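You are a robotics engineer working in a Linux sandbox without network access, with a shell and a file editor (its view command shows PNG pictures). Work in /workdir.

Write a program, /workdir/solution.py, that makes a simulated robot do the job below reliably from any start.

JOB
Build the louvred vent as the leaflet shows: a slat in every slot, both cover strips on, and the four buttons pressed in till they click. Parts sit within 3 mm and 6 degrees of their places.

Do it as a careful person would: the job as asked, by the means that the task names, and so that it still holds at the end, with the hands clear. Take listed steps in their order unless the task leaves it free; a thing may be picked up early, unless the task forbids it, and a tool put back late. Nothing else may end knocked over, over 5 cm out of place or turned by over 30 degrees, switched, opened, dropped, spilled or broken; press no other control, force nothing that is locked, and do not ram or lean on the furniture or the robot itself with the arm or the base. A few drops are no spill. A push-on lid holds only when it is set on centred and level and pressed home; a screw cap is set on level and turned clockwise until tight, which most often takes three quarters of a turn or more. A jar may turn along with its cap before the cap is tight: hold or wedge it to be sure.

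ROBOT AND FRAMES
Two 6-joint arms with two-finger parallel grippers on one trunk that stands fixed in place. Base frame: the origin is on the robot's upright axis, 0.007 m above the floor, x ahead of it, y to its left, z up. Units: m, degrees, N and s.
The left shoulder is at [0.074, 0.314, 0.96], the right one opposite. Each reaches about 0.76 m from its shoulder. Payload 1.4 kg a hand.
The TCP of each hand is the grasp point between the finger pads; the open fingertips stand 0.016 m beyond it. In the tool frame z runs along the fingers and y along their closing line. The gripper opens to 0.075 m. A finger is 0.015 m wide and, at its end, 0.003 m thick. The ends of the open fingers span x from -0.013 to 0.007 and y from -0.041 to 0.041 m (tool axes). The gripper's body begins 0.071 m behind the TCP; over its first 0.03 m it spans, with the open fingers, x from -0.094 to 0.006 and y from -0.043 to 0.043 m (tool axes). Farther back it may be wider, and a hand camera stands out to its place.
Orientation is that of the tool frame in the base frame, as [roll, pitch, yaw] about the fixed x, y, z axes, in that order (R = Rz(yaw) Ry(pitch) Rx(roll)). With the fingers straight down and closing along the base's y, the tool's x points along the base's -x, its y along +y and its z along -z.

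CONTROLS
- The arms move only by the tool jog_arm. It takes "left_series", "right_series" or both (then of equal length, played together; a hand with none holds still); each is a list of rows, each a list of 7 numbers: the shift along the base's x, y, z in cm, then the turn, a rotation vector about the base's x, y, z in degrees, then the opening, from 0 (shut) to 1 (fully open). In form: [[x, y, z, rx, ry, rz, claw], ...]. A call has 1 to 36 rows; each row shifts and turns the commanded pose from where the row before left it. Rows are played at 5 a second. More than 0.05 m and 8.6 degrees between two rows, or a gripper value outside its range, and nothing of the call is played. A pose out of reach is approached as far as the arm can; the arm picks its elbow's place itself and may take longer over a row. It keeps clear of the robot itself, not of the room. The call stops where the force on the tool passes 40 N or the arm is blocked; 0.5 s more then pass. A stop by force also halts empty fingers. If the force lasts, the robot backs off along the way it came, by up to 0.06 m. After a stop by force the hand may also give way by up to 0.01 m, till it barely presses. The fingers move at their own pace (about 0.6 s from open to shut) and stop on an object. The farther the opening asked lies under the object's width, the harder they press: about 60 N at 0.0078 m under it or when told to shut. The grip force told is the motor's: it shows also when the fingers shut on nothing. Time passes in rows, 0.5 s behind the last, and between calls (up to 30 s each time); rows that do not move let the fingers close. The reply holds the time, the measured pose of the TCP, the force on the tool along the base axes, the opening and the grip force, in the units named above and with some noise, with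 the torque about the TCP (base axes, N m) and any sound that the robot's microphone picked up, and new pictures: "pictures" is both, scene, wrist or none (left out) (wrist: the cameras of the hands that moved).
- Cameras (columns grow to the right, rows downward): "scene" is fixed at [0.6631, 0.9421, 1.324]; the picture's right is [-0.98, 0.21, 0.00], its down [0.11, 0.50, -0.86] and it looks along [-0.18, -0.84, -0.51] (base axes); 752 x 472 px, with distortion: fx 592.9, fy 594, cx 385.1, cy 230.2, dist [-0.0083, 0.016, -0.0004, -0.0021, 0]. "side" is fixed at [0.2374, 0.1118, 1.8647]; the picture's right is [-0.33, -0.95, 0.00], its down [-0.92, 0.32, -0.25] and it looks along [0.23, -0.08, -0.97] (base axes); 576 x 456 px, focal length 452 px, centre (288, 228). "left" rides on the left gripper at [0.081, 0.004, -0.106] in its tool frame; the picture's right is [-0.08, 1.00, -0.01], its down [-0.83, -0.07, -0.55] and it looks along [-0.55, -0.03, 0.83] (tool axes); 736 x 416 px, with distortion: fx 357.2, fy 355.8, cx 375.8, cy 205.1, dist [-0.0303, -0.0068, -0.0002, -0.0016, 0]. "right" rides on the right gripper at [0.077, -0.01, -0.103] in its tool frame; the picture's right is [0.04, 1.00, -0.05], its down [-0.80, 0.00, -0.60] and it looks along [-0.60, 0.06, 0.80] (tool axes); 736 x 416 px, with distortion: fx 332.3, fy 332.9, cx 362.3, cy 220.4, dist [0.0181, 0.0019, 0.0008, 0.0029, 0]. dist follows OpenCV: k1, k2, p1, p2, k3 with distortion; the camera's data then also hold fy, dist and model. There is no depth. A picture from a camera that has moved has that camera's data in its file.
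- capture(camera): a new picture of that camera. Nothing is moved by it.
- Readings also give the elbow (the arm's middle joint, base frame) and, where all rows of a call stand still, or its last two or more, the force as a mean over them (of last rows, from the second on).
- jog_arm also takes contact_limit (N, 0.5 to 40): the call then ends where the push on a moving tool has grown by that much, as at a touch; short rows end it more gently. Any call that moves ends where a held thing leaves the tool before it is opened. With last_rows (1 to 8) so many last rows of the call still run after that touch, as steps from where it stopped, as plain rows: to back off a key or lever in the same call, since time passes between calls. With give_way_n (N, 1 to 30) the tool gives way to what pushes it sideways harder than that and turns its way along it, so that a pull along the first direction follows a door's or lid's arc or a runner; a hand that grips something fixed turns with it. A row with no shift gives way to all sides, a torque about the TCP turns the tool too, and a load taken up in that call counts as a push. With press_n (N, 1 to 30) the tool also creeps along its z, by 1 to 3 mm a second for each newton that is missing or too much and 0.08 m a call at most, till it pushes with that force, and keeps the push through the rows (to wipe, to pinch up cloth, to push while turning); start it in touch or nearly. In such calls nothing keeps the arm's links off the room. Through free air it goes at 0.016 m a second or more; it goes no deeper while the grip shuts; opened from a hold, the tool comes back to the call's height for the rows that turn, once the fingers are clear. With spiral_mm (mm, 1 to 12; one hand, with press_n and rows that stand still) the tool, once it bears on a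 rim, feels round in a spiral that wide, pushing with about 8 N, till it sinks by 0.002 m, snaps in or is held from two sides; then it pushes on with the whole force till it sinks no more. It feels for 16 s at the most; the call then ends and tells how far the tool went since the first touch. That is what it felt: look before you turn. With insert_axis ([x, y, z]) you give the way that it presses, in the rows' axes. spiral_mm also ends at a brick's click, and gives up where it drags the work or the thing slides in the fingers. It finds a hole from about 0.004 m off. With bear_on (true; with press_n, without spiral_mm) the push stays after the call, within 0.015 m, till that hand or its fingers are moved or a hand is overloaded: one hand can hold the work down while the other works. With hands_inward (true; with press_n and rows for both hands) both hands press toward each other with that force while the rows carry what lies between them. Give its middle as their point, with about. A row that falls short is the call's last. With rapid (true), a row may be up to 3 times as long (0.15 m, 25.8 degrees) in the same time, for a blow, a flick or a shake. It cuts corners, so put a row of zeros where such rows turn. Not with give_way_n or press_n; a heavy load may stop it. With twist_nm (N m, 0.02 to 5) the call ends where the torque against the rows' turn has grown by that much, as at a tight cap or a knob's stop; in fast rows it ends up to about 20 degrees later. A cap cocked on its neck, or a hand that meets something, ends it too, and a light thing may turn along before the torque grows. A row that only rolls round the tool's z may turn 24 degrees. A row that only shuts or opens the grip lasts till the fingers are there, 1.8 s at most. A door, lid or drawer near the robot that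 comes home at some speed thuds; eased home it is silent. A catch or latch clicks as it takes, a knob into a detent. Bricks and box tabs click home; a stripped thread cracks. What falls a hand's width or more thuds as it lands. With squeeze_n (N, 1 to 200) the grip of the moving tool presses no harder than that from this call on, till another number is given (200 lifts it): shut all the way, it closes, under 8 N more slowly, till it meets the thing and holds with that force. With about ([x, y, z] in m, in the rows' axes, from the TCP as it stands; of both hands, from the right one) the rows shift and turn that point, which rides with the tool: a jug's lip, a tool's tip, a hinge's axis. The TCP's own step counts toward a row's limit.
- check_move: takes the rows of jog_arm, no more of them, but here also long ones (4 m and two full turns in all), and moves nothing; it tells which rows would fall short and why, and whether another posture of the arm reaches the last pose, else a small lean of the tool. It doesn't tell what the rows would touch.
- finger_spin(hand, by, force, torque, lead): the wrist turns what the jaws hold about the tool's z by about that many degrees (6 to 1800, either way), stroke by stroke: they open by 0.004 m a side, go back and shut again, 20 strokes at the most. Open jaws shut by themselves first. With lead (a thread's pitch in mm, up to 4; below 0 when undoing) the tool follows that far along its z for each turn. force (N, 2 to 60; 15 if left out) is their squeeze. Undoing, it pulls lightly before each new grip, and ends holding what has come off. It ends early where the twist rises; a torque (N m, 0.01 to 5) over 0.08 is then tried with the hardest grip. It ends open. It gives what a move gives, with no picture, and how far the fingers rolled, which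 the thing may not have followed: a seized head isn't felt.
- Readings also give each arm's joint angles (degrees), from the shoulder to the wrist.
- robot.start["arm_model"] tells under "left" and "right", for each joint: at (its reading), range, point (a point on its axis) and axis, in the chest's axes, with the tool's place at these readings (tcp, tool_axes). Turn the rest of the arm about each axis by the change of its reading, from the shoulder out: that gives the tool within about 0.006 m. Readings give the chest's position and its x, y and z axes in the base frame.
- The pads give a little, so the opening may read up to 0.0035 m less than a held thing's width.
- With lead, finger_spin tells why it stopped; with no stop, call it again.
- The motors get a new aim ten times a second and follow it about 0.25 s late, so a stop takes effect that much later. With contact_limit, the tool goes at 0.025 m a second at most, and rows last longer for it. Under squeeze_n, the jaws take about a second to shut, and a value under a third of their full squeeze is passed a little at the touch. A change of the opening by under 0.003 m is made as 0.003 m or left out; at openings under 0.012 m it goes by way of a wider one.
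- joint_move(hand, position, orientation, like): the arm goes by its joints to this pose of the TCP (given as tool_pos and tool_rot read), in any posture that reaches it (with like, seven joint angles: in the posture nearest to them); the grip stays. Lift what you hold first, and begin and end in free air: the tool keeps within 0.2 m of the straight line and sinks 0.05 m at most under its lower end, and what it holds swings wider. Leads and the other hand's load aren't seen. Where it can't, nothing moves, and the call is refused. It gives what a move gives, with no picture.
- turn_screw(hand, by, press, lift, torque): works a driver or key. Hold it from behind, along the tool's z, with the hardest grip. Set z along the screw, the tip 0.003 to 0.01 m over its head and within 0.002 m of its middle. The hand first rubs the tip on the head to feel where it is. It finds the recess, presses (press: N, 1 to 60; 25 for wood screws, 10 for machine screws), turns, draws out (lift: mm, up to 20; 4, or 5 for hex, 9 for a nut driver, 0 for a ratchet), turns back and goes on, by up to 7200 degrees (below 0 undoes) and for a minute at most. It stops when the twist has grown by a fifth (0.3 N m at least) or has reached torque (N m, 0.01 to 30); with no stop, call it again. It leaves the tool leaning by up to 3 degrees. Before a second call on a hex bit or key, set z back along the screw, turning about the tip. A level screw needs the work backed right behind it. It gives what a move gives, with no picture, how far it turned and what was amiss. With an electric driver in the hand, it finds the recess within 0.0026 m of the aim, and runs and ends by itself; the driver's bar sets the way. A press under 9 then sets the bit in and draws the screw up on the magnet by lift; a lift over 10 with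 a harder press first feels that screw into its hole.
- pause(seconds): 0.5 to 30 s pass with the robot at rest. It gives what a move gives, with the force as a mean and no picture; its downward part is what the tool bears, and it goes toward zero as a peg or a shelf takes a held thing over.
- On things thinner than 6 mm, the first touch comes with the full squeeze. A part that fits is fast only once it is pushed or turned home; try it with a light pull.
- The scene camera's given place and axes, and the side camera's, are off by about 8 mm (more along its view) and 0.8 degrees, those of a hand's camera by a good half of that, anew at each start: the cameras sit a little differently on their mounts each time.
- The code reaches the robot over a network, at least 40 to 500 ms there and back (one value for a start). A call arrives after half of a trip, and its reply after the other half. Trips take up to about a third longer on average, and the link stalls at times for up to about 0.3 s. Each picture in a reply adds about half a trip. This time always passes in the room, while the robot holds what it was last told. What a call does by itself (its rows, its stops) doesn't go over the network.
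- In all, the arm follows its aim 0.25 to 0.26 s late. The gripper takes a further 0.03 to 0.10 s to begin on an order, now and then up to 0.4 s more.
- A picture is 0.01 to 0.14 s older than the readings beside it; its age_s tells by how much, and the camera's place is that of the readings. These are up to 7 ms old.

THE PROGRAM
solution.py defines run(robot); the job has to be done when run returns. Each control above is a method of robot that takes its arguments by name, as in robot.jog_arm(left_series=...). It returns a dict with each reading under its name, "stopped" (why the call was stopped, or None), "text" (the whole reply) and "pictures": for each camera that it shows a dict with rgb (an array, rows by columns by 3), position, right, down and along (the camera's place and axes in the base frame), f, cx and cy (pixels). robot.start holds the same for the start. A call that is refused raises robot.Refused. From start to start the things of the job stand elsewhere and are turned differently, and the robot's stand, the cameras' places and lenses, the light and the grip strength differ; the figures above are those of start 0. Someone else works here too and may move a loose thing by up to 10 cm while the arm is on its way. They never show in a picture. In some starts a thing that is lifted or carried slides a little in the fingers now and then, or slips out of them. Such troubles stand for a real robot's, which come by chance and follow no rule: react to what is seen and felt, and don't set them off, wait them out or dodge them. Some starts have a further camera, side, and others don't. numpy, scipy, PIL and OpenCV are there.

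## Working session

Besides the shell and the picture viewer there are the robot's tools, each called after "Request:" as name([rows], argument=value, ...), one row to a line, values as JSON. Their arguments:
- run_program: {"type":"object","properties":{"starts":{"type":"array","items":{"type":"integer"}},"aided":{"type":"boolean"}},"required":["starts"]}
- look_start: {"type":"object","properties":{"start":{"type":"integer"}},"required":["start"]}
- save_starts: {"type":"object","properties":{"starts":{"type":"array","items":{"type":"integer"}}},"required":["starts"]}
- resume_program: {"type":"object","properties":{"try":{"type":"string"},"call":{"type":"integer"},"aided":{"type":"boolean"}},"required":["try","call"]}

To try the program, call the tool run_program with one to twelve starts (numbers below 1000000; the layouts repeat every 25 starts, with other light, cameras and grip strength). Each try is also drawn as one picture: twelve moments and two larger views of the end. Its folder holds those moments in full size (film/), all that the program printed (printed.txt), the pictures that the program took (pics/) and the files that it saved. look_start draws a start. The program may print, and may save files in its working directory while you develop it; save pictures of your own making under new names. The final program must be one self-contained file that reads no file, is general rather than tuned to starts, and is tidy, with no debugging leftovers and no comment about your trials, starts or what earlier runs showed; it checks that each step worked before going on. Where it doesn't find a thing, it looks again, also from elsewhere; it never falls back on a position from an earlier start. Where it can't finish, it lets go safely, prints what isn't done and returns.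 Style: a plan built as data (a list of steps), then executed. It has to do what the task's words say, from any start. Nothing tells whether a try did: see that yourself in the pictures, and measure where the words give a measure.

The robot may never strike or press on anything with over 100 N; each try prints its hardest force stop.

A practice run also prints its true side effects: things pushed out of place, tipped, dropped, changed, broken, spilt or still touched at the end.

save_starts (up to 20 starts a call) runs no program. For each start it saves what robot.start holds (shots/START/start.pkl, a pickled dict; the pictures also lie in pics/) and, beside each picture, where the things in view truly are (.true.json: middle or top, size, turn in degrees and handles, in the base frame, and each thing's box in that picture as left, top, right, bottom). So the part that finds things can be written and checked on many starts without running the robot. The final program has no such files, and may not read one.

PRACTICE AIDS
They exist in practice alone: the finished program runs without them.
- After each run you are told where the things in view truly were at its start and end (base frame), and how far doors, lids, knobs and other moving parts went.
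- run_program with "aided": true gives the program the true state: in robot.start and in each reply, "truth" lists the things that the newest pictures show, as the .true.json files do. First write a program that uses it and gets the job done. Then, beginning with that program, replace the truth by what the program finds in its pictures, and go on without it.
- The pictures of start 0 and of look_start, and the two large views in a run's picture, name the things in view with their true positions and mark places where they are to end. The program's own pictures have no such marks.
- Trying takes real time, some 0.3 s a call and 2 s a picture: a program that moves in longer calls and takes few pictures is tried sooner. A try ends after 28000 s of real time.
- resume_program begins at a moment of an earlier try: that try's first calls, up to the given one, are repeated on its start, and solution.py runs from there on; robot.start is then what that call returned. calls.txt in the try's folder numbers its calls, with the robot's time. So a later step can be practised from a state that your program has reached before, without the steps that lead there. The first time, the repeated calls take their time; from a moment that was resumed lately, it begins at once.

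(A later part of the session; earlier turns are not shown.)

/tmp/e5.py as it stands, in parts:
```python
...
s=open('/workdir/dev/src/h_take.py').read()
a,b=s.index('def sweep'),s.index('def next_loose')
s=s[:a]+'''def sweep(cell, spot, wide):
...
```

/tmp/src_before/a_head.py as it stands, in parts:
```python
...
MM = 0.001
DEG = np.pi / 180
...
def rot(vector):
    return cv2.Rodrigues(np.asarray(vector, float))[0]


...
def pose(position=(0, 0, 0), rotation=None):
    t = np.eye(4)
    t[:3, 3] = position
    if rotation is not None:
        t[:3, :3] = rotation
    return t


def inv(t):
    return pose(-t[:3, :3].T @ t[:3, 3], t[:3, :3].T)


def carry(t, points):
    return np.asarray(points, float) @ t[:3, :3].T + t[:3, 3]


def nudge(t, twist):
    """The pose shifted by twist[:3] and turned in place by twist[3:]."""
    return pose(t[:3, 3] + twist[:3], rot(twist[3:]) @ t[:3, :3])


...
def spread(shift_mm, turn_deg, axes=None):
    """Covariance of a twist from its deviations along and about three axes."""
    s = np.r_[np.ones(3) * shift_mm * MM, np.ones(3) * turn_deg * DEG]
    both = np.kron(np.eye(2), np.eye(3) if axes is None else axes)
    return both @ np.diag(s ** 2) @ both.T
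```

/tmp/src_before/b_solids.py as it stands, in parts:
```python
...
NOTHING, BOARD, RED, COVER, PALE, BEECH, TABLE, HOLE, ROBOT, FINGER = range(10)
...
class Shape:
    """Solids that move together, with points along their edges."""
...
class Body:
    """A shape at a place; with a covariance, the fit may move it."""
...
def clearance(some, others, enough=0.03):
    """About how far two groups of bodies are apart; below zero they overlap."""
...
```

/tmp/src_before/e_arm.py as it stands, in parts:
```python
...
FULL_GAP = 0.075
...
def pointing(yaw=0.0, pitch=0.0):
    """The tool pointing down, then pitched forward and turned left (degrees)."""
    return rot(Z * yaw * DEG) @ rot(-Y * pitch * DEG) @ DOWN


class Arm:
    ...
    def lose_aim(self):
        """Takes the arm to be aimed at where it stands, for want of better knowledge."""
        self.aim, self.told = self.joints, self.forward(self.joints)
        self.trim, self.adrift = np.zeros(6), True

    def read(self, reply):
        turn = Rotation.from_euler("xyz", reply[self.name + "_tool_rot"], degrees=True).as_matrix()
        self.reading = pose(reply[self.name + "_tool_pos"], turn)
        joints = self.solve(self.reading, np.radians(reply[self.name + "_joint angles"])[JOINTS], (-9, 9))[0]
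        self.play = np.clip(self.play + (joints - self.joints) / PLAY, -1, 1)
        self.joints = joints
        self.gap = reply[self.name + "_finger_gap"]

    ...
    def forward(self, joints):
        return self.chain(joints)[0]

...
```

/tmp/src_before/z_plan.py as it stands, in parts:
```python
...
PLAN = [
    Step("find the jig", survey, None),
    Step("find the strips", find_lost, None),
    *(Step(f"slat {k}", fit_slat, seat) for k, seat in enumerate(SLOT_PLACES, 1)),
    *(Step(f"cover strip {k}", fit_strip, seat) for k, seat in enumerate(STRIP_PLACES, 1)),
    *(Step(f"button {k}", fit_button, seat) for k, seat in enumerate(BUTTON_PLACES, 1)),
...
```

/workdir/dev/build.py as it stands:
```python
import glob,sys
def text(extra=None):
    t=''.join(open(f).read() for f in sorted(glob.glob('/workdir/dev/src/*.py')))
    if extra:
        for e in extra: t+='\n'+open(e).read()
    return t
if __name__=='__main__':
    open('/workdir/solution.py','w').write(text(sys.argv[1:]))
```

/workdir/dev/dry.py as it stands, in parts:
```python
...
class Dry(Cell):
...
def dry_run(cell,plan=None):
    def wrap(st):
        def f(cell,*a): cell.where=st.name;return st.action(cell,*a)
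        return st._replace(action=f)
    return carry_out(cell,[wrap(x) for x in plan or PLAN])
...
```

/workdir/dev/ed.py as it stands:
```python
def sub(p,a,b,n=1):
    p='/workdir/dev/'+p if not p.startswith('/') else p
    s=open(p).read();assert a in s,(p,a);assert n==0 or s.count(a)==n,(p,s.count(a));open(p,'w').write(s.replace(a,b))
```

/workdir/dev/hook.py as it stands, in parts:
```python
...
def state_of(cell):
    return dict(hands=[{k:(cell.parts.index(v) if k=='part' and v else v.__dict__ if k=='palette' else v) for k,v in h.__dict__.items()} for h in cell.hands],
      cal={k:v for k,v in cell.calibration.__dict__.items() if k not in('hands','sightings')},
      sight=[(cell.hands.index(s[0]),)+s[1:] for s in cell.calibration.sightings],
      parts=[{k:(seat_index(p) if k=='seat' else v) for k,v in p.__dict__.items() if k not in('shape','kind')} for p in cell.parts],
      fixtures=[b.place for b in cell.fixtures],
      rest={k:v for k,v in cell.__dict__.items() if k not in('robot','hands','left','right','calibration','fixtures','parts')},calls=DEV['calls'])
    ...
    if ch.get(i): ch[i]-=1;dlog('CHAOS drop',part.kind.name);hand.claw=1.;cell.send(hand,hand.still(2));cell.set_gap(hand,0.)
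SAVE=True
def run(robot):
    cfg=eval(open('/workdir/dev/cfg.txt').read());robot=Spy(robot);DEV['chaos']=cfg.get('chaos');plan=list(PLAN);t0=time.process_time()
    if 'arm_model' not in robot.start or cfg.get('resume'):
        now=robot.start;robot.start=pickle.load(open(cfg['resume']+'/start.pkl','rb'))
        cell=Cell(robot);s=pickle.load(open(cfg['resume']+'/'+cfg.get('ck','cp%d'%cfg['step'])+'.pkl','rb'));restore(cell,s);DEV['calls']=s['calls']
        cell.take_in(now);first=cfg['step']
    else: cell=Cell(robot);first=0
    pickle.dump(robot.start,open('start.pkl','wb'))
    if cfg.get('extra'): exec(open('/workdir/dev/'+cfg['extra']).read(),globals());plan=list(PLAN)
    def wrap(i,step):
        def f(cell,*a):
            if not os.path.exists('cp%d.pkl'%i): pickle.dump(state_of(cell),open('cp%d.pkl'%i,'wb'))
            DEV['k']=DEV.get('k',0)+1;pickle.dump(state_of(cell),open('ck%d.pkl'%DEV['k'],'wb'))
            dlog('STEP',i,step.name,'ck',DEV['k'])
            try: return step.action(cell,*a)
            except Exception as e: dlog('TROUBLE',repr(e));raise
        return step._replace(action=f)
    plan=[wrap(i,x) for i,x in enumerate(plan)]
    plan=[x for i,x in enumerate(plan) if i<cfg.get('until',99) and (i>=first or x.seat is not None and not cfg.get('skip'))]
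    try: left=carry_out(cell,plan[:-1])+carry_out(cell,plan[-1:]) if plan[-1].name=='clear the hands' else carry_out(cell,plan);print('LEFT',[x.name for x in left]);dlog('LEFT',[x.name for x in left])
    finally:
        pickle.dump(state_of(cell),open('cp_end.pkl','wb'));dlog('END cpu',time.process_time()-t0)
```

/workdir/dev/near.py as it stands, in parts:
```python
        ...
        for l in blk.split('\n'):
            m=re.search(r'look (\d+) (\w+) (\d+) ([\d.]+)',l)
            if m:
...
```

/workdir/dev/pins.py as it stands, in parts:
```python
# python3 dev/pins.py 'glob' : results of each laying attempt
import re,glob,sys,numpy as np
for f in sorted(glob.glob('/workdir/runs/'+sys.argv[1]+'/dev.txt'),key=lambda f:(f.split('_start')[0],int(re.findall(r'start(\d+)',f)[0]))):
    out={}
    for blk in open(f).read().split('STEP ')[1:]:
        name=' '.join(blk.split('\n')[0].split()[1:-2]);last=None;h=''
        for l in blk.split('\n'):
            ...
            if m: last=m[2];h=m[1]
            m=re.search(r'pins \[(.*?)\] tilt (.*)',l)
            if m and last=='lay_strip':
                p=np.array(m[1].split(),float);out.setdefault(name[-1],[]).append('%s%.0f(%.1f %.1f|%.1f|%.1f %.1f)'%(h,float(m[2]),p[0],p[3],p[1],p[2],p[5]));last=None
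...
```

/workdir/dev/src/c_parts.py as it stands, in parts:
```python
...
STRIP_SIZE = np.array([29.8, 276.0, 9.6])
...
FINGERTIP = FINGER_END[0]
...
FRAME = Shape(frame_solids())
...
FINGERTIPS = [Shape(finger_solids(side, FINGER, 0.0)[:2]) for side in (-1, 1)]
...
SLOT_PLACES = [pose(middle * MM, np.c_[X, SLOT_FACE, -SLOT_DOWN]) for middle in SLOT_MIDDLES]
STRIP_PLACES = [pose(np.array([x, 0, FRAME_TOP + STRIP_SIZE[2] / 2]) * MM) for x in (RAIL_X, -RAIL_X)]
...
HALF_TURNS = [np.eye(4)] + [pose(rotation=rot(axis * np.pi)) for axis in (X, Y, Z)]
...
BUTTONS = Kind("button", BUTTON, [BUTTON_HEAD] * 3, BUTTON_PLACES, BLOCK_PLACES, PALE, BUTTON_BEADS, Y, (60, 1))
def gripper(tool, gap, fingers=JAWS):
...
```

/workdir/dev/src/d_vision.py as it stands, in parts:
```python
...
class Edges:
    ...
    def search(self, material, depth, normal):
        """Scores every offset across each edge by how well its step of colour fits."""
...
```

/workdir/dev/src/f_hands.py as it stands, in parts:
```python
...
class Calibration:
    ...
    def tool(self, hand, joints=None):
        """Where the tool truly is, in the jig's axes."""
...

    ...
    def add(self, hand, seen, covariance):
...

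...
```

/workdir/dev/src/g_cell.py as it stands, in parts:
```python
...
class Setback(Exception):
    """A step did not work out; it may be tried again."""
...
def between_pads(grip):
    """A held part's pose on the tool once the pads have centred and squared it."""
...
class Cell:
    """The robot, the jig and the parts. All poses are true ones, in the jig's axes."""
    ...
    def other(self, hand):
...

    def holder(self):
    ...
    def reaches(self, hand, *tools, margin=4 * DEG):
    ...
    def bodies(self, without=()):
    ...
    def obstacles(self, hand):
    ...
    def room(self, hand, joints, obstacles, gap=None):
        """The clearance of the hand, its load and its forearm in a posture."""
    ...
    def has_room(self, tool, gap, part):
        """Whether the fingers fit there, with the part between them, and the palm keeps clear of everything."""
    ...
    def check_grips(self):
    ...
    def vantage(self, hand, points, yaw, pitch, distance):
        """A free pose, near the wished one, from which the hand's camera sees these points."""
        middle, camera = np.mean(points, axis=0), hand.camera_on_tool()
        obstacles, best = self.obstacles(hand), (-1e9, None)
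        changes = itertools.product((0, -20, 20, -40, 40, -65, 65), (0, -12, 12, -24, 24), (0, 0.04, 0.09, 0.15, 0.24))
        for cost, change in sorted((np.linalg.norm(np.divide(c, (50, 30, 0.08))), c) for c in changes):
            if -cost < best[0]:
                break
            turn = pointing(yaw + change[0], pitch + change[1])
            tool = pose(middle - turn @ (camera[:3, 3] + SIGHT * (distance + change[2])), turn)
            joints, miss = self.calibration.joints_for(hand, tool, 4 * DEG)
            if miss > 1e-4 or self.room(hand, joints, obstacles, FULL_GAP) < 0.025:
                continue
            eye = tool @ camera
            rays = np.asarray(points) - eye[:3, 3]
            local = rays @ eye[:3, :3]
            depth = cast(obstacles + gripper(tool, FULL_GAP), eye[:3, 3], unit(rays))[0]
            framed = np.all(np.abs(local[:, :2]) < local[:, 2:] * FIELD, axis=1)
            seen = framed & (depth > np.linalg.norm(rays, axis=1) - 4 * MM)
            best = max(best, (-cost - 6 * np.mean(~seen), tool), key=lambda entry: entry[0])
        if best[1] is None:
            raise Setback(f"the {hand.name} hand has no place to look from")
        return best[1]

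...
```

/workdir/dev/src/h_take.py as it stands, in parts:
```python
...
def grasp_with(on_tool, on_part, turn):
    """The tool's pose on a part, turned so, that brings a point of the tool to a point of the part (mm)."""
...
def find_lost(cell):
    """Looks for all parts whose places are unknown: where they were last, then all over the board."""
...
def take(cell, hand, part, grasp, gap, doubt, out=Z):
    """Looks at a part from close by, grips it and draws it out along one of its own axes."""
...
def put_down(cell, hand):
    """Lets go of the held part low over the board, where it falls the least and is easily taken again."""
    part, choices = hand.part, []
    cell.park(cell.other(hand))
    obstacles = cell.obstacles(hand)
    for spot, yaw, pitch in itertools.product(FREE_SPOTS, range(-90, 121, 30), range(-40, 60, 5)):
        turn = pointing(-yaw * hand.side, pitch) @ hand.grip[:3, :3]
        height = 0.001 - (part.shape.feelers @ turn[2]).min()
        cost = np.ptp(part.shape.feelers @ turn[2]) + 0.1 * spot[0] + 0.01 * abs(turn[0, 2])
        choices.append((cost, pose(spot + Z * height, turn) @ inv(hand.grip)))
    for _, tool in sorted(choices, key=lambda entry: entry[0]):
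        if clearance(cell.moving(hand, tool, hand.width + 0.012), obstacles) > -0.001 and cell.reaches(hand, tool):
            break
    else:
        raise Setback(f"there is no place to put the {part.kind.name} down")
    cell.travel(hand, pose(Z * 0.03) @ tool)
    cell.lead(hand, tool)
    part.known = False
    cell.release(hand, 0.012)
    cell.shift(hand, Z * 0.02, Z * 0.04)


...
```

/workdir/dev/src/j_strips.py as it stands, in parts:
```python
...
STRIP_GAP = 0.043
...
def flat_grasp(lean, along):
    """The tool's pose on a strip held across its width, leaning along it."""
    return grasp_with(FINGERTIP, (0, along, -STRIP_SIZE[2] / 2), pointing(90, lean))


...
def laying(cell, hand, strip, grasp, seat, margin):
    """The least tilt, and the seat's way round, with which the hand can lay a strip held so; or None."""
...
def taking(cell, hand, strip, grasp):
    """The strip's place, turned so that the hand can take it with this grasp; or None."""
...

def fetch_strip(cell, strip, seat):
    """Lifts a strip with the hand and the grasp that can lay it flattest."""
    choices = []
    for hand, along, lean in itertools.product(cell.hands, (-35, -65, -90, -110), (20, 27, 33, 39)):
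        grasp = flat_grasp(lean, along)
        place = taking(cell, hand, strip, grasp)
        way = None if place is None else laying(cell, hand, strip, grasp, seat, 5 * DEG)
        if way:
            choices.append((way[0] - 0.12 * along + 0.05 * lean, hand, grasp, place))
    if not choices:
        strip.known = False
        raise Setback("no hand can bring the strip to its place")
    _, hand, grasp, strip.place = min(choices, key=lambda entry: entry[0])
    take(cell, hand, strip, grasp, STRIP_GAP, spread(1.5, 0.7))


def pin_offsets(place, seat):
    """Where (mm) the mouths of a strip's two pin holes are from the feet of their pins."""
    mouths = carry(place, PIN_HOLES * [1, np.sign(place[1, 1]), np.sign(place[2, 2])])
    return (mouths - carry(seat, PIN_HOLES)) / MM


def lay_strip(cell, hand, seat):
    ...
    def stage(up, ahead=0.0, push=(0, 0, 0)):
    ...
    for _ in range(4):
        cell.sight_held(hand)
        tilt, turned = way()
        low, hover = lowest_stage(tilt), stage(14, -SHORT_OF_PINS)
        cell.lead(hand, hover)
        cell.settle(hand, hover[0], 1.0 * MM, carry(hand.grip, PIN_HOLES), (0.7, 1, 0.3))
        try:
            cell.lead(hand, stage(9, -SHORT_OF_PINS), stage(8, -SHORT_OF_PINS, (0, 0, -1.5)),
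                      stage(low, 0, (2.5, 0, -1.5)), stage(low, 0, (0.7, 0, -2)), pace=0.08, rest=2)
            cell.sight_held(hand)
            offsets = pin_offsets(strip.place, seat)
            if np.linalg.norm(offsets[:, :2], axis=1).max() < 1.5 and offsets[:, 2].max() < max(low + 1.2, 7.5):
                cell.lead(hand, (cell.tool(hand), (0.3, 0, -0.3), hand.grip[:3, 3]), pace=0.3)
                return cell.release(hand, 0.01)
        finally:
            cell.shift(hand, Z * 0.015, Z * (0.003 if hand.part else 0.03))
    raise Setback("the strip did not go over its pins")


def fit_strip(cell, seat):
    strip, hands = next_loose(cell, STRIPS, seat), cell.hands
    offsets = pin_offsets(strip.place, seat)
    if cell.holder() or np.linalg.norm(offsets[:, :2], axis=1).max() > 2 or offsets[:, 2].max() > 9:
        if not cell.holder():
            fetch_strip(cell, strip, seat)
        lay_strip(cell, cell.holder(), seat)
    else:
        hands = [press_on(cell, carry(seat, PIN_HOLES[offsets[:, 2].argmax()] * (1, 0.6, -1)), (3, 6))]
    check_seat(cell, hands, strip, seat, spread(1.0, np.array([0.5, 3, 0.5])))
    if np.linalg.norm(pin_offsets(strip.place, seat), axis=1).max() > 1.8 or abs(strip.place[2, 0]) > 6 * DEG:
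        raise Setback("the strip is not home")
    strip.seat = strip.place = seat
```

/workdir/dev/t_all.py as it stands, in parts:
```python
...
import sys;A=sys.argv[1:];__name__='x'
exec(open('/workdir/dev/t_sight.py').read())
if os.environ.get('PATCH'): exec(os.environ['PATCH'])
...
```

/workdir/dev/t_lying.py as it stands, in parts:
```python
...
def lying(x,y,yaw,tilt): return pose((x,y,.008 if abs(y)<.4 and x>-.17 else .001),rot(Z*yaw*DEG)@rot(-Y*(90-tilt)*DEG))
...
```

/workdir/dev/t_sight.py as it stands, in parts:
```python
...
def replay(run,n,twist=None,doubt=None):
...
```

```bash
cd /workdir && cat > /tmp/tips.py <<'EOF'
import sys;__name__='x'
exec(open('/workdir/dev/t_sight.py').read())
import re
for run in sorted(glob.glob('/workdir/runs/02[26]*')):
    t=open(run+'/dev.txt').read();blk=[b for b in t.split('STEP ') if b.startswith('9 ')][0]
    ns=[];last=None
    for l in blk.split('\n'):
        m=re.search(r'lead . (\w+)',l)
        if m: last=m[1];err=l[l.index('err'):l.index('gap')]
        m=re.search(r'look (\d+)',l)
        if m and last=='lay_strip': ns.append((int(m[1]),err));last=None
    run=run.split('/')[-1];r=replay(run,ns[0][0]);c=r['cell'];h=c.holder();tool=c.tool(h)
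    tips=carry(tool,[[.007,s*(h.gap/2+e),.016] for s in(-1,1) for e in (0,.0027)]);tip=tips[tips[:,2].argmin()]
    f=gripper(tool,h.gap,FINGERTIPS)
    print(run[1:],h.name[0],'pins z',pin_offsets(r['place'],STRIP_PLACES[0])[:,2].round(1),'tip on strip',(carry(inv(r['place']),tip)*1000+[0,0,4.8]).round(1),'tip',(tip*1000-[0,0,41.8]).round(1),'clear',round(clearance(f[:2],c.bodies([h.part]))*1000,1),round(clearance(f[2:],c.bodies([h.part]))*1000,1),round(clearance([r['part']],[Body(Shape([s for s in FRAME.solids if s.material==RED]))])*1000,1),'elbow',round(h.joints[2]/DEG))
EOF
python3 /tmp/tips.py
```

```text
22_start10 r pins z [3.5 3.3] tip on strip [-16.7 -35.2  -0.2] tip [ 66.4 -35.4  -0.3] clear 0.3 30.0 0.0 elbow 37
22_start11 r pins z [7.5 7.6] tip on strip [-17.1 -35.2   0.2] tip [ 66.  -35.5  -0.3] clear 0.8 30.0 0.5 elbow 27
22_start12 r pins z [7.4 7.1] tip on strip [-17.2 -35.   -0.9] tip [ 66.6 -34.6  -1.4] clear -0.2 30.0 0.1 elbow 39
22_start13 r pins z [3.5 3.4] tip on strip [-17.1 -63.9  -1.5] tip [ 65.9 -64.3  -1.4] clear -0.9 30.0 0.2 elbow 40
22_start14 r pins z [6.9 7.8] tip on strip [-17.9 -35.7  -4.9] tip [ 65.8 -35.5  -1.4] clear -0.8 30.0 3.0 elbow 41
22_start15 r pins z [5.2 5.4] tip on strip [-17.  -35.3  -0.3] tip [ 66.1 -35.4  -0.9] clear 0.0 30.0 -0.1 elbow 37
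22_start16 r pins z [3.7 3.7] tip on strip [-17.4 -32.2  -1.2] tip [ 65.7 -32.3  -1.2] clear -0.6 30.0 0.5 elbow 26
22_start9 r pins z [7.  7.2] tip on strip [-17.5 -36.3  -1.8] tip [ 66.3 -36.8  -0.7] clear 0.2 30.0 1.6 elbow 39
26_start17 l pins z [8.1 8.1] tip on strip [ 17.2 -92.1  -4.8] tip [67.1 90.8 -1.5] clear -0.7 30.0 3.2 elbow 48
26_start19 r pins z [3.5 3.4] tip on strip [-16.7 -64.5  -1.1] tip [ 66.2 -64.8  -1.1] clear -0.5 30.0 0.2 elbow 41
26_start20 r pins z [9.  8.7] tip on strip [-17.3 -35.1  -1.5] tip [ 66.5 -37.   -1.4] clear -0.0 30.0 0.6 elbow 49
26_start21 r pins z [3.6 3.4] tip on strip [-17.  -65.2  -1.2] tip [ 66.  -65.6  -1.2] clear -0.6 30.0 0.2 elbow 31
26_start22 r pins z [4.  4.2] tip on strip [-17.6 -36.3  -1.7] tip [ 65.5 -36.5  -1.3] clear -0.7 30.0 0.7 elbow 32
26_start23 r pins z [6.3 6.7] tip on strip [-17.1 -34.8  -3.8] tip [ 66.3 -35.   -0.9] clear -0.3 30.0 2.7 elbow 36
26_start24 l pins z [11.1 10.2] tip on strip [  17.4 -111.    -4.4] tip [ 71.1 106.1   2.5] clear 2.5 30.0 6.3 elbow 54
26_start28 r pins z [10.2 10.1] tip on strip [-17.1 -38.8  -4.3] tip [ 67.3 -38.9  -1.6] clear -0.6 30.0 2.4 elbow 28
```

```bash
cd /workdir && cat > /tmp/e9.py <<'EOF'
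exec(open('/workdir/dev/ed.py').read())
sub('src/j_strips.py','''    """The tool's pose on a strip held across its width, leaning along it."""
    return grasp_with(FINGERTIP, (0, along, -STRIP_SIZE[2] / 2), pointing(90, lean))''','''    """The tool's pose on a strip held across its width, leaning along it; the tips stay above its underside."""
    return grasp_with(FINGERTIP, (0, along, 2.3 - STRIP_SIZE[2] / 2), pointing(90, lean))''')
sub('src/j_strips.py','max(low + 1.2, 7.5)','max(low + 1.2, 8.3)')
EOF
python3 /tmp/e9.py; cat > /tmp/spots.py <<'EOF'
import sys;__name__='x'
exec(open('/workdir/dev/dry.py').read())
for st,seed in itertools.product((1,3,8,11,12,20),(1,2)):
    c=Dry(st,seed);strip=c.parts[7];seat=STRIP_PLACES[0];row=[]
    for p,s in zip(c.parts[:7],SLOT_PLACES): p.place=s
    for spot in [(-135,-100,4.8),(-135,0,4.8),(-135,100,4.8),(-30,0,46.6)]:
        strip.place=pose(np.array(spot)*MM)
        r=[max([m for m in (0,4,8,14,22) if c.reaches(c.right,strip.place@flat_grasp(39,-35),margin=m*DEG)],default=-1)]
        for along in (-35,-65):
            g=flat_grasp(39,along);t=strip.place@HALF_TURNS[3]@g
            r+=[max([m for m in (0,4,8,14,22) if c.reaches(c.left,t,pose(Z*.045)@t,margin=m*DEG)],default=-1),int(c.has_room(t,STRIP_GAP,strip))]
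        row.append('r%2d l%2d/%d %2d/%d'%tuple(r))
    print('%2d'%st,' | '.join(row))
print(np.degrees(c.left.limits))
EOF
python3 /tmp/spots.py
```

```text
 1 r22 l22/1 22/1 | r22 l22/1 22/1 | r22 l22/1 22/1 | r14 l22/1 22/1
 1 r22 l22/1 22/1 | r22 l22/1 22/1 | r22 l22/1 22/1 | r 8 l22/1 22/1
 3 r22 l22/1 22/1 | r22 l22/1 22/1 | r22 l22/1 22/1 | r 4 l22/1 22/1
 3 r22 l22/1 22/1 | r22 l22/1 22/1 | r22 l22/1 22/1 | r22 l22/1 22/1
 8 r22 l22/1 22/1 | r22 l22/1 22/1 | r22 l22/1 22/1 | r22 l22/1 22/1
 8 r22 l22/1 22/1 | r22 l22/1 22/1 | r22 l22/1 22/1 | r22 l22/1 22/1
11 r22 l22/1 22/1 | r22 l22/1 22/1 | r22 l22/1 22/1 | r22 l22/1 22/1
11 r22 l22/1 22/1 | r22 l22/1 22/1 | r22 l22/1 22/1 | r22 l22/1 22/1
12 r22 l22/1 22/1 | r22 l22/1 22/1 | r22 l22/1 22/1 | r14 l22/1 22/1
12 r22 l22/1 22/1 | r22 l22/1 22/1 | r22 l22/1 22/1 | r 8 l22/1 22/1
20 r22 l22/1 22/1 | r22 l22/1 22/1 | r22 l22/1 22/1 | r 4 l22/1 22/1
20 r22 l22/1 22/1 | r22 l22/1 22/1 | r22 l22/1 22/1 | r14 l22/1 22/1
[[-148.  -88.   20.  -88.    2. -118.]
 [ 173.  118.  175.   88.  178.  118.]]
```

```bash
cd /workdir && cat > /tmp/e10.py <<'EOF'
exec(open('/workdir/dev/ed.py').read())
s=open('/workdir/dev/src/j_strips.py').read()
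a,b=s.index('def fetch_strip'),s.index('def pin_offsets')
s=s[:a]+'''def fetch_strip(cell, strip, seat, limit):
    """Lifts a strip so that it can be laid flattest, held near its middle; tells whether that is within a limit."""
    choices = []
    for along, lean, hand in itertools.product((-35, -65, -90), (20, 27, 33, 39), cell.hands):
        grasp = flat_grasp(lean, along)
        place = taking(cell, hand, strip, grasp)
        if place is not None:
            tilt, _ = laying(cell, hand, strip, grasp, seat, 5 * DEG) or (limit, None)
            choices.append((min(tilt - 0.12 * along + 0.05 * lean, limit), hand, grasp, place))
    if not choices:
        strip.known = False
        raise Setback("no hand can take the strip as it lies")
    awkwardness, hand, grasp, strip.place = min(choices, key=lambda entry: entry[0])
    take(cell, hand, strip, grasp, STRIP_GAP, spread(1.5, 0.7))
    return awkwardness < limit


'''+s[b:]
open('/workdir/dev/src/j_strips.py','w').write(s)
sub('src/j_strips.py','''        if not cell.holder():
            fetch_strip(cell, strip, seat)
''','''        if not cell.holder() and not fetch_strip(cell, strip, seat, 31):
            put_down(cell, cell.holder())     # within the other hand's reach
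            find_lost(cell)
            fetch_strip(cell, strip, seat, 50)
''')
sub('src/j_strips.py','stage(low, 0, (0.7, 0, -2))','stage(low, 0, (0.7, 0, -2.8))')
sub('src/h_take.py','0.1 * spot[0] + 0.01 * abs(turn[0, 2])','0.1 * spot[0] + 0.01 * abs(spot[1]) + 0.01 * abs(turn[0, 2])')
EOF
python3 /tmp/e10.py
for r in 17 21 24; do grep -B3 -A12 "not home" runs/026_start$r/dev.txt | grep "look\|slat \[" | sed 's/  */ /g' | cut -c1-130; done
```

```text
[208 482s] look 45 left 1133 0.79 [-0.43 0.17 -0.39 0.05 0. 0.07]
[208 482s] look 45 right 1200 0.73 [ 0.04 -0.75 -0.27 0.02 0.02 0.08]
[208 482s] slat [(128, 0.84), (103, 0.69)] moved [0.03 0.09 2.22 0.12 1.4 0. ] sd [0.42 0.13 0.17]
[211 494s] look 46 left 1916 0.75 [-0.32 -0.1 0.2 -0.02 -0.13 0.05]
[218 504s] look 47 left 1842 0.75 [-0.04 0.59 -0.17 0.04 -0.06 0.14]
[218 504s] slat [(86, 0.85)] moved [ 0. -0.17 -0.17 -0.96 -0.35 0.02] sd [0.5 0.19 0.5 ]
[220 510s] look 48 left 891 0.76 [ 0.31 0.1 0.14 0.1 -0.02 -0.04]
[220 510s] slat [(141, 0.72)] moved [ 0.01 -0.16 -0.45 0.33 -0.14 0.05] sd [0.9 0.25 1.28]
[135 300s] look 30 left 1079 0.78 [-0.23 -0.1 0.08 0.01 -0.07 0.03]
[135 300s] look 30 right 1277 0.75 [ 0.12 -0.61 -0.49 0.01 -0.1 -0. ]
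[135 300s] slat [(97, 0.76), (97, 0.67)] moved [ 0. 0.18 4.35 -0.28 -1.49 0.02] sd [0.41 0.16 0.18]
[138 310s] look 31 right 1131 0.78 [ 0.46 -0.41 -0.38 0.11 -0. 0.03]
[145 321s] look 32 right 1040 0.78 [-0.01 -0.02 0.04 -0. 0.02 -0.02]
[145 321s] slat [(82, 0.71)] moved [-0.04 -0.08 -0.26 -0.43 0.12 -0. ] sd [0.49 0.62 0.94]
[147 326s] look 33 left 1429 0.67 [-0.14 0.21 0.37 0.04 0.04 -0. ]
[147 326s] slat [(159, 0.68)] moved [ 0.03 0.02 -0.31 0.22 -0.26 -0.06] sd [0.88 0.18 1. ]
[158 371s] look 35 left 1009 0.82 [-0.23 0.08 -0.24 0.07 -0. 0.01]
[158 371s] look 35 right 1668 0.67 [-0.22 -0.12 -0.33 -0.03 -0.04 -0.07]
[158 371s] slat [(106, 0.84), (132, 0.69)] moved [-0.11 0.15 2.03 0.07 -1.4 0.01] sd [0.46 0.14 0.2 ]
[161 381s] look 36 left 1283 0.79 [ 0.34 -0.54 0.42 -0.16 -0.13 0.06]
```

```bash
cd /workdir && sed -n '/STEP 11 /,/STEP 12 /p' runs/026_start20/dev.txt | grep -v settle | sed 's/  */ /g' | cut -c1-330 | head -40; python3 dev/near.py '026_start20' | cut -c850-
```

```text
[436 931s] STEP 11 button 1 ck 15
[438 939s] look 87 right 423 0.82 [ 0.16 0.26 -0.23 0.02 -0.04 0.03]
[438 939s] button [(29, 0.79)] moved [-0.23 -0.12 -0.21 0.05 -0.28 0.02] sd [0.35 0.24 0.3 ]
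[439 942s] lead r take err [-0. 0.7 -2.4 0.2 -0. 0.2] gap 28.1
[442 946s] grip right None 14.6
[448 961s] look 88 left 601 0.77 [-0.21 -0.35 -0.24 -0.04 0.07 -0.06]
[448 961s] look 88 right 1284 0.69 [-0.36 -0.25 0.19 0.04 -0.04 -0.14]
[448 961s] button [(6, 0.78), (27, 0.7)] moved [ 0.17 -0.07 -0.16 -0.01 0.07 -0.01] sd [0.78 0.72 0.54]
[449 963s] lead r set_button err [-0.1 -0.2 0.1 -0.1 0.2 0.1] gap 14.6
[450 967s] lead r set_button err [ 0. -0.4 -4. -0.1 0.1 -0. ] gap 14.6
[453 971s] jog_arm ['right hand out of reach, approached as far as the arm can: row 7 (row 7: the arm would meet the other arm; short by 0.007 m and 0.0 degrees)']
[454 972s] TROUBLE Setback('the right hand was stopped: None')
[454 972s] STEP 11 button 1 ck 16
[458 982s] look 89 left 1487 0.76 [ 0.13 -0.01 -0.07 0.01 -0.08 -0.06]
[458 982s] button [(28, 0.39)] moved [0.04 0.1 0.04 0.04 0.01 0.02] sd [0.35 0.31 0.35]
[458 982s] TROUBLE Setback('a button is not where it was')
[458 982s] STEP 11 button 1 ck 17
[460 989s] look 90 left 1587 0.76 [-0.13 -0.64 0.27 0.06 -0.09 0.01]
[462 996s] look 91 left 1288 0.79 [-0.03 -0.61 -0.62 0.02 0.01 0.08]
[464 1002s] look 92 left 1691 0.76 [-0.32 -0.52 0.24 0.11 -0.07 -0.09]
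[464 1002s] recognise button 3 views to 92 True [-82. 118. 53.] [ 0. -0. 0.]
[466 1021s] look 93 left 1486 0.77 [ 0.19 -0.12 -0.45 0.04 -0.02 0.05]
[466 1021s] button [(31, 0.82)] moved [-0.05 0.27 -0.05 -0.11 -0.11 0.01] sd [0.31 0.28 0.3 ]
[467 1025s] lead l take err [-1.2 1.4 -3.9 0.3 0.3 -0. ] gap 28.6
[469 1028s] grip left None 14.6
[474 1037s] look 94 left 886 0.79 [-0.41 -0.15 -0.02 0.06 -0.12 0.02]
[474 1037s] look 94 right 644 0.75 [-0.39 -0.09 -0.95 -0.04 0.11 -0.14]
[474 1037s] button [(32, 0.7), (7, 0.7)] moved [ 0.18 -0.11 0.93 0.02 0.72 0. ] sd [0.84 0.44 0.53]
[475 1040s] lead l set_button err [-1. 1.3 -5.2 0.1 0.3 0.1] gap 14.6
[477 1044s] lead l set_button err [-0.5 0.6 -3.7 0.2 0.4 0. ] gap 14.6
[478 1046s] lead l push_down err [-0.4 0.4 -0.4 0.1 0.1 -0. ] gap 14.6
[479 1049s] lead l push_down err [-1.2 0.4 -2.2 0. 0.4 0.1] gap 14.6
[480 1051s] jog_arm ['heard: snap']
[480 1051s] lead l push_down err [-2.6 1.1 -5.2 0.3 0.8 -0.1] gap 14.6
[481 1054s] lead l push_down err [-0.5 0.8 0.5 0.1 0.1 0.4] gap 14.6
[486 1058s] look 95 left 818 0.8 [ 0.65 0.28 0.33 0.11 0.03 -0.1 ]
[486 1058s] look 95 right 650 0.75 [ 0.44 -0.38 -0.42 0.03 0.07 -0.05]
[486 1058s] button [(31, 0.79), (14, 0.75)] moved [-0.05 0.07 0.92 -0. -0. 0. ] sd [0.27 0.21 0.36]
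[486 1058s] STEP 12 button 2 ck 18
 where it was'); button 4: look 103 share 0.56/36 moved [0, 0, 0, 0, 1, 0]
```

```bash
cd /workdir && python3 --version && cat > /tmp/e11.py <<'EOF'
exec(open('/workdir/dev/ed.py').read())
sub('src/g_cell.py','''        obstacles, best = self.obstacles(hand), (-1e9, None)
''','''        obstacles, best = self.obstacles(hand), (-1e9, None)
        way_out = gripper(pose(Z * 0.025) @ self.tool(self.other(hand)), 0.03)
''')
sub('src/g_cell.py','self.room(hand, joints, obstacles, FULL_GAP) < 0.025','self.room(hand, joints, obstacles + way_out, FULL_GAP) < 0.025')
EOF
python3 /tmp/e11.py; cat > dev/fuzz.py <<'EOF'
# dry run with random troubles + line coverage: python3 dev/fuzz.py first last
import sys;A=sys.argv[1:];__name__='x'
hit=set();M=sys.monitoring;M.use_tool_id(1,'c')
def on(code,line):
    if code.co_filename.startswith('/tmp/sol_'): hit.add(line)
    return M.DISABLE
M.register_callback(1,M.events.LINE,on);M.set_events(1,M.events.LINE)
exec(open('/workdir/dev/dry.py').read())
import traceback
def rested(c,part,place,scatter):
    k=part.kind
    for i in range(300):
        yaw=c.rng.uniform(-np.pi,np.pi) if k is BUTTONS else np.arctan2(*(place[:3,:3]@k.lying.T)[[1,0],0])+c.rng.normal(0,scatter*10)
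        R=rot(Z*yaw)@k.lying;p=place[:3,3]+c.rng.normal(0,scatter+i*.0003,3);p[2]=-(k.shape.feelers@R[2]).min()+.0002
        for dz in (0,.0078):
            t=pose(p+Z*dz,R)
            if -.16<p[0]<.14 and abs(p[1])<.39 and clearance([Body(k.shape,t)],c.bodies([part]))>-.0003: return t
    return place
class Fuzz(Dry):
    def send(s,hand,rows):
        by=sys._getframe(1).f_code.co_name;s.time+=len(rows)*.2+.8
        hand.joints=s.goal if by=='lead' else hand.aim.copy();hand.reading=hand.forward(hand.joints)
        if not hand.part: hand.gap=hand.claw*FULL_GAP
        else: hand.part.place=s.tool(hand)@hand.grip
        if s.rng.random()<.006: hand.lose_aim();raise Setback('stopped*')
        if hand.part and by in('shift','travel') and s.rng.random()<.025:
            s.truth[hand.part]=rested(s,hand.part,hand.part.place,.02);hand.gap=0;s.check_grips()
    def lead(s,hand,*stages,**k):
        n=s.clicks;Dry.lead(s,hand,*stages,**k)
        if s.rng.random()<.6: s.clicks=n
    def release(s,hand,spare):
        p=hand.part
        if sys._getframe(1).f_code.co_name=='put_down': s.truth[p]=rested(s,p,p.place,0.)
        Cell.release(s,hand,spare)
    def grip(s,hand,part):
        if s.rng.random()<.03: raise Setback('missed*')
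        Dry.grip(s,hand,part);hand.failures=0
    def sight(s,hands,part,doubt,*g):
        u=s.rng.random();s.bad=u<(.6 if getattr(s,'bad',0) else .02)
        if s.bad: return False
        if u>.9:
            part.place=nudge(part.place,s.rng.multivariate_normal(np.zeros(6),doubt)*(3 if s.holder() else 1))
            for h in s.hands:
                if h.part is part: h.grip=between_pads(inv(s.tool(h))@part.place)
        return True
def recognise(cell,part,views): part.place=cell.truth.pop(part,part.place);part.known=True
for st in range(int(A[0]),int(A[1])+1):
    c=Fuzz(st%25,st//25);msgs=[];print=lambda s:msgs.append(s)
    try: left=[x.name for x in dry_run(c,PLAN[:-1])+dry_run(c,PLAN[-1:])]
    except Exception: left=[traceback.format_exc()]
    del print;print(st,left[:1],len(msgs),[m for m in msgs if left and m.startswith(left[0])],flush=True)
src=build.text().split('\n');old=pickle.load(open('/tmp/cov.pkl','rb')) if os.path.exists('/tmp/cov.pkl') else set()
pickle.dump(old|{(src[i-2].strip(),src[i-1].strip()) for i in hit},open('/tmp/cov.pkl','wb'))
EOF
cat > dev/cov.py <<'EOF'
# lines never run: python3 dev/cov.py files-glob...
import sys,glob,pickle,ast;sys.path.insert(0,'/workdir/dev');import build
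hit=set().union(*(pickle.load(open(f,'rb')) for g in sys.argv[1:] for f in glob.glob(g)));t=build.text();src=t.split('\n')
for f in ast.walk(ast.parse(t)):
    if isinstance(f,ast.FunctionDef):
        miss=[n.lineno for n in ast.walk(f) if isinstance(n,ast.stmt) and n is not f and not(isinstance(n,ast.Expr) and isinstance(n.value,ast.Constant)) and not any((src[i-2].strip(),src[i-1].strip()) in hit for i in range(n.lineno,n.end_lineno+1))]
        if miss: print(f.name+':',' | '.join(src[i-1].strip()[:60] for i in sorted(miss)[:4]))
EOF
rm -f /tmp/cov.pkl; export OMP_NUM_THREADS=1 OPENBLAS_NUM_THREADS=1; (timeout 560 python3 dev/fuzz.py 0 6 > /tmp/fa.txt 2>&1 &); timeout 560 python3 dev/fuzz.py 7 13 2>&1 | cut -c1-1500; sleep 5; cut -c1-1500 /tmp/fa.txt
```

```text
Python 3.13.15
7 [] 11 []
8 [] 15 []
9 ['slat 4'] 7 ['slat 4: the slat is not home', 'slat 4: no hand can take the slat as it lies', 'slat 4: no hand can take the slat as it lies', 'slat 4: no hand can take the slat as it lies', 'slat 4: no hand can take the slat as it lies', 'slat 4: no hand can take the slat as it lies', 'slat 4: no hand can take the slat as it lies']
10 [] 11 []
11 ['button 1'] 11 ['button 1: a button slipped out of the right hand', 'button 1: no hand can take the button as it lies', 'button 1: no hand can take the button as it lies', 'button 1: no hand can take the button as it lies', 'button 1: no hand can take the button as it lies', 'button 1: no hand can take the button as it lies', 'button 1: no hand can take the button as it lies']
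12 ['slat 5'] 7 ['slat 5: the slat in the right hand was not made out', 'slat 5: the slat is not home', 'slat 5: no hand can take the slat as it lies', 'slat 5: no hand can take the slat as it lies', 'slat 5: no hand can take the slat as it lies', 'slat 5: no hand can take the slat as it lies', 'slat 5: no hand can take the slat as it lies']
13 [] 6 []
0 [] 9 []
1 ['slat 4'] 15 ['slat 4: the slat in the left hand was not made out', 'slat 4: the slat in the left hand was not made out', 'slat 4: the slat in the right hand was not made out', 'slat 4: stopped*', 'slat 4: the slat in the right hand was not made out', 'slat 4: a slat is not where it was', 'slat 4: a slat is not where it was']
2 [] 11 []
3 [] 12 []
4 ['cover strip 1'] 15 ['cover strip 1: a strip slipped out of the right hand', 'cover strip 1: no hand can take the strip as it lies', 'cover strip 1: no hand can take the strip as it lies', 'cover strip 1: no hand can take the strip as it lies', 'cover strip 1: no hand can take the strip as it lies', 'cover strip 1: no hand can take the strip as it lies', 'cover strip 1: no hand can take the strip as it lies']
5 [] 9 []
```

```bash
cd /workdir && python3 dev/cov.py /tmp/cov.pkl | grep -v "^\(looks_of\|learn\|change\|steps\|__init__\|project\|rays\|inside\|colours\|trace\|grid\|expected\|facing: shape\|search\|compare\|put:\|step\|uncertainty\|support\|evidence\|best_fit\|likely\|sample\|level\|guess\|ring\|tints\|blotch\|cells\|score\|rest\|best_apart\)" | cut -c1-170; cat > /tmp/e12.py <<'EOF'
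exec(open('/workdir/dev/ed.py').read())
sub('hook.py','''SAVE=True
''','''SAVE=True
HIT=set();_M=sys.monitoring;_M.use_tool_id(1,'c')
def _on(code,line):
    if code.co_filename.endswith('solution.py'): HIT.add(line)
    return _M.DISABLE
_M.register_callback(1,_M.events.LINE,_on);_M.set_events(1,_M.events.LINE);_SRC=open(_on.__code__.co_filename).read().split('\\n')
''')
sub('hook.py','''        pickle.dump(state_of(cell),open('cp_end.pkl','wb'));''','''        pickle.dump({(_SRC[i-2].strip(),_SRC[i-1].strip()) for i in set(HIT)},open('cov.pkl','wb'));pickle.dump(state_of(cell),open('cp_end.pkl','wb'));''')
EOF
python3 /tmp/e12.py; echo "dict(until=11,chaos={i:1 for i in range(9)})" > dev/cfg.txt; python3 dev/build.py dev/hook.py
```

```text
sight_jig: for x, y, yaw in ((0.37, 0.17, -10), (0.36, 0.08, 0), (0.35, | cell.go_by_readings(hand, pose((x, y * hand.side, 0.97), poi | view = cell.view(hand) | view.scr
survey: sight_jig(cell, hand)
recognise: search, last, found = Search(views, cell.bodies(), part), pa | sockets = sorted(cell.vacant(part.kind.seats + part.kind.sto | without = Fit(views, cell.bodies(
find_lost: raise Setback(f"a {part.kind.name} is not to be seen")
next_loose: put_down(cell, hand)
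put_down: raise Setback(f"there is no place to put the {part.kind.name
press_on: raise Setback("no hand reaches the place to press on")
plan_meeting: continue | raise Setback("the hands cannot pass the slat")
hand_over: raise Setback("the slat has slid in the fingers")
fetch_strip: strip.known = False | raise Setback("no hand can take the strip as it lies")
lay_strip: put_down(cell, hand) | raise Setback("the strip has slid in the fingers") | raise Setback("the strip did not go over its pins")
fit_strip: hands = [press_on(cell, carry(seat, PIN_HOLES[offsets[:, 2]. | raise Setback("the strip is not home")
set_button: put_down(cell, hand) | raise Setback("the button needs another grasp") | continue | cell.release(hand, 0.012)
clear_hands: put_down(cell, cell.holder())
run: cell = Cell(robot) | left = carry_out(cell, PLAN[:-1]) + carry_out(cell, PLAN[-1: | print("Not done: " + ", ".join(step.name for step in left) i
find_mount: told = inv(self.reading) @ camera_pose(picture) | view = View(picture, self.palette, told, spread(4, 0.4), [Bo | best_fit([view], gripper(np.eye(4), self.gap,
camera: error, by_error = hand.deviation(influences) | tool, jacobian = hand.jacobian(joints + error) | camera = tool @ hand.camera_on_tool() | arm, first = camera[:3, 3]
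expect: camera, rates = self.camera(hand, hand.joints, hand.influenc | return camera, rates @ self.covariance @ rates.T + UNMODELLE
add: if not self.sightings: | self.jig = self.expect(hand)[0] @ inv(seen) | self.sightings.append((hand, hand.joints, hand.influences(ha | for trust in (1e4, 1e3, 100, 20
refit: tilt = np.cross(Z, self.jig[:3, 2]) | strain = np.r_[0, 0, 0, tilt, np.ravel([hand.errors - hand.u | normal, pull = self.firmness.copy(), -self.firmness @ strain |
joints_for: raise Setback(f"a pose is out of the {hand.name} hand's reac
take_in: for hand in self.hands: | hand.read(reply) | if hand.part: | hand.part.place = self.tool(hand) @ hand.grip
send: for first in range(0, len(rows), 36): | series = {hand.name + "_series": rows[first:first + 36]} | reply = self.take_in(self.robot.jog_arm(pictures="none", **s | if
anchor: hand.lose_aim() | self.take_in(self.robot.joint_move( | hand.adrift = False
settle: short = self.joints_for(hand, tool, hand.joints) - hand.join | self.check_arrival(hand, hand.joints + short) | hand.trim = hand.trim + 0.25 * short * min(1, 1.5 *
check_arrival: self.relax(hand) | raise Setback(f"the {hand.name} hand was held up")
travel: raise Setback(f"the {hand.name} hand has no free way")
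go_by_readings: joints, _ = hand.solve(tool, hand.posture_toward(tool[:3, 3] | hand.claw = 1.0 | self.send(hand, hand.rows_to(joints, 0.8) + hand.still()) | if hand.adrif
park: self.go_by_readings(hand, tool)
grip: grip, opened = inv(self.tool(hand)) @ part.place, hand.gap | width = part.kind.size[np.abs(grip[1, :3]).argmax()] | self.set_gap(hand, 0.0) | if not width - 0.0045 
view: picture = self.robot.capture(camera=hand.name)["pictures"][h | place, covariance = self.calibration.expect(hand) | screens = [Body(body.shape, inv(place) @ body.pla
fitted: unsure = max(np.trace(view.covariance[:3, :3]) for view in v | return best_fit(views, self.bodies(), *(((28, 10, 6, 3), 6) 
look: view = self.view(hand) | self.learn(self.fitted([view])) | return view
sight: views, expected, part.covariance = [self.view(hand) for hand | best = first = self.fitted(views) | most = first.evidence() + 3 | loosest = (np.diag(doubt) * np.rep
vantage: raise Setback(f"the {hand.name} hand has no place to look fr
way: put_down(cell, hand) | raise Setback("the strip has slid in the fingers")
way: put_down(cell, hand) | raise Setback("the button needs another grasp")
```

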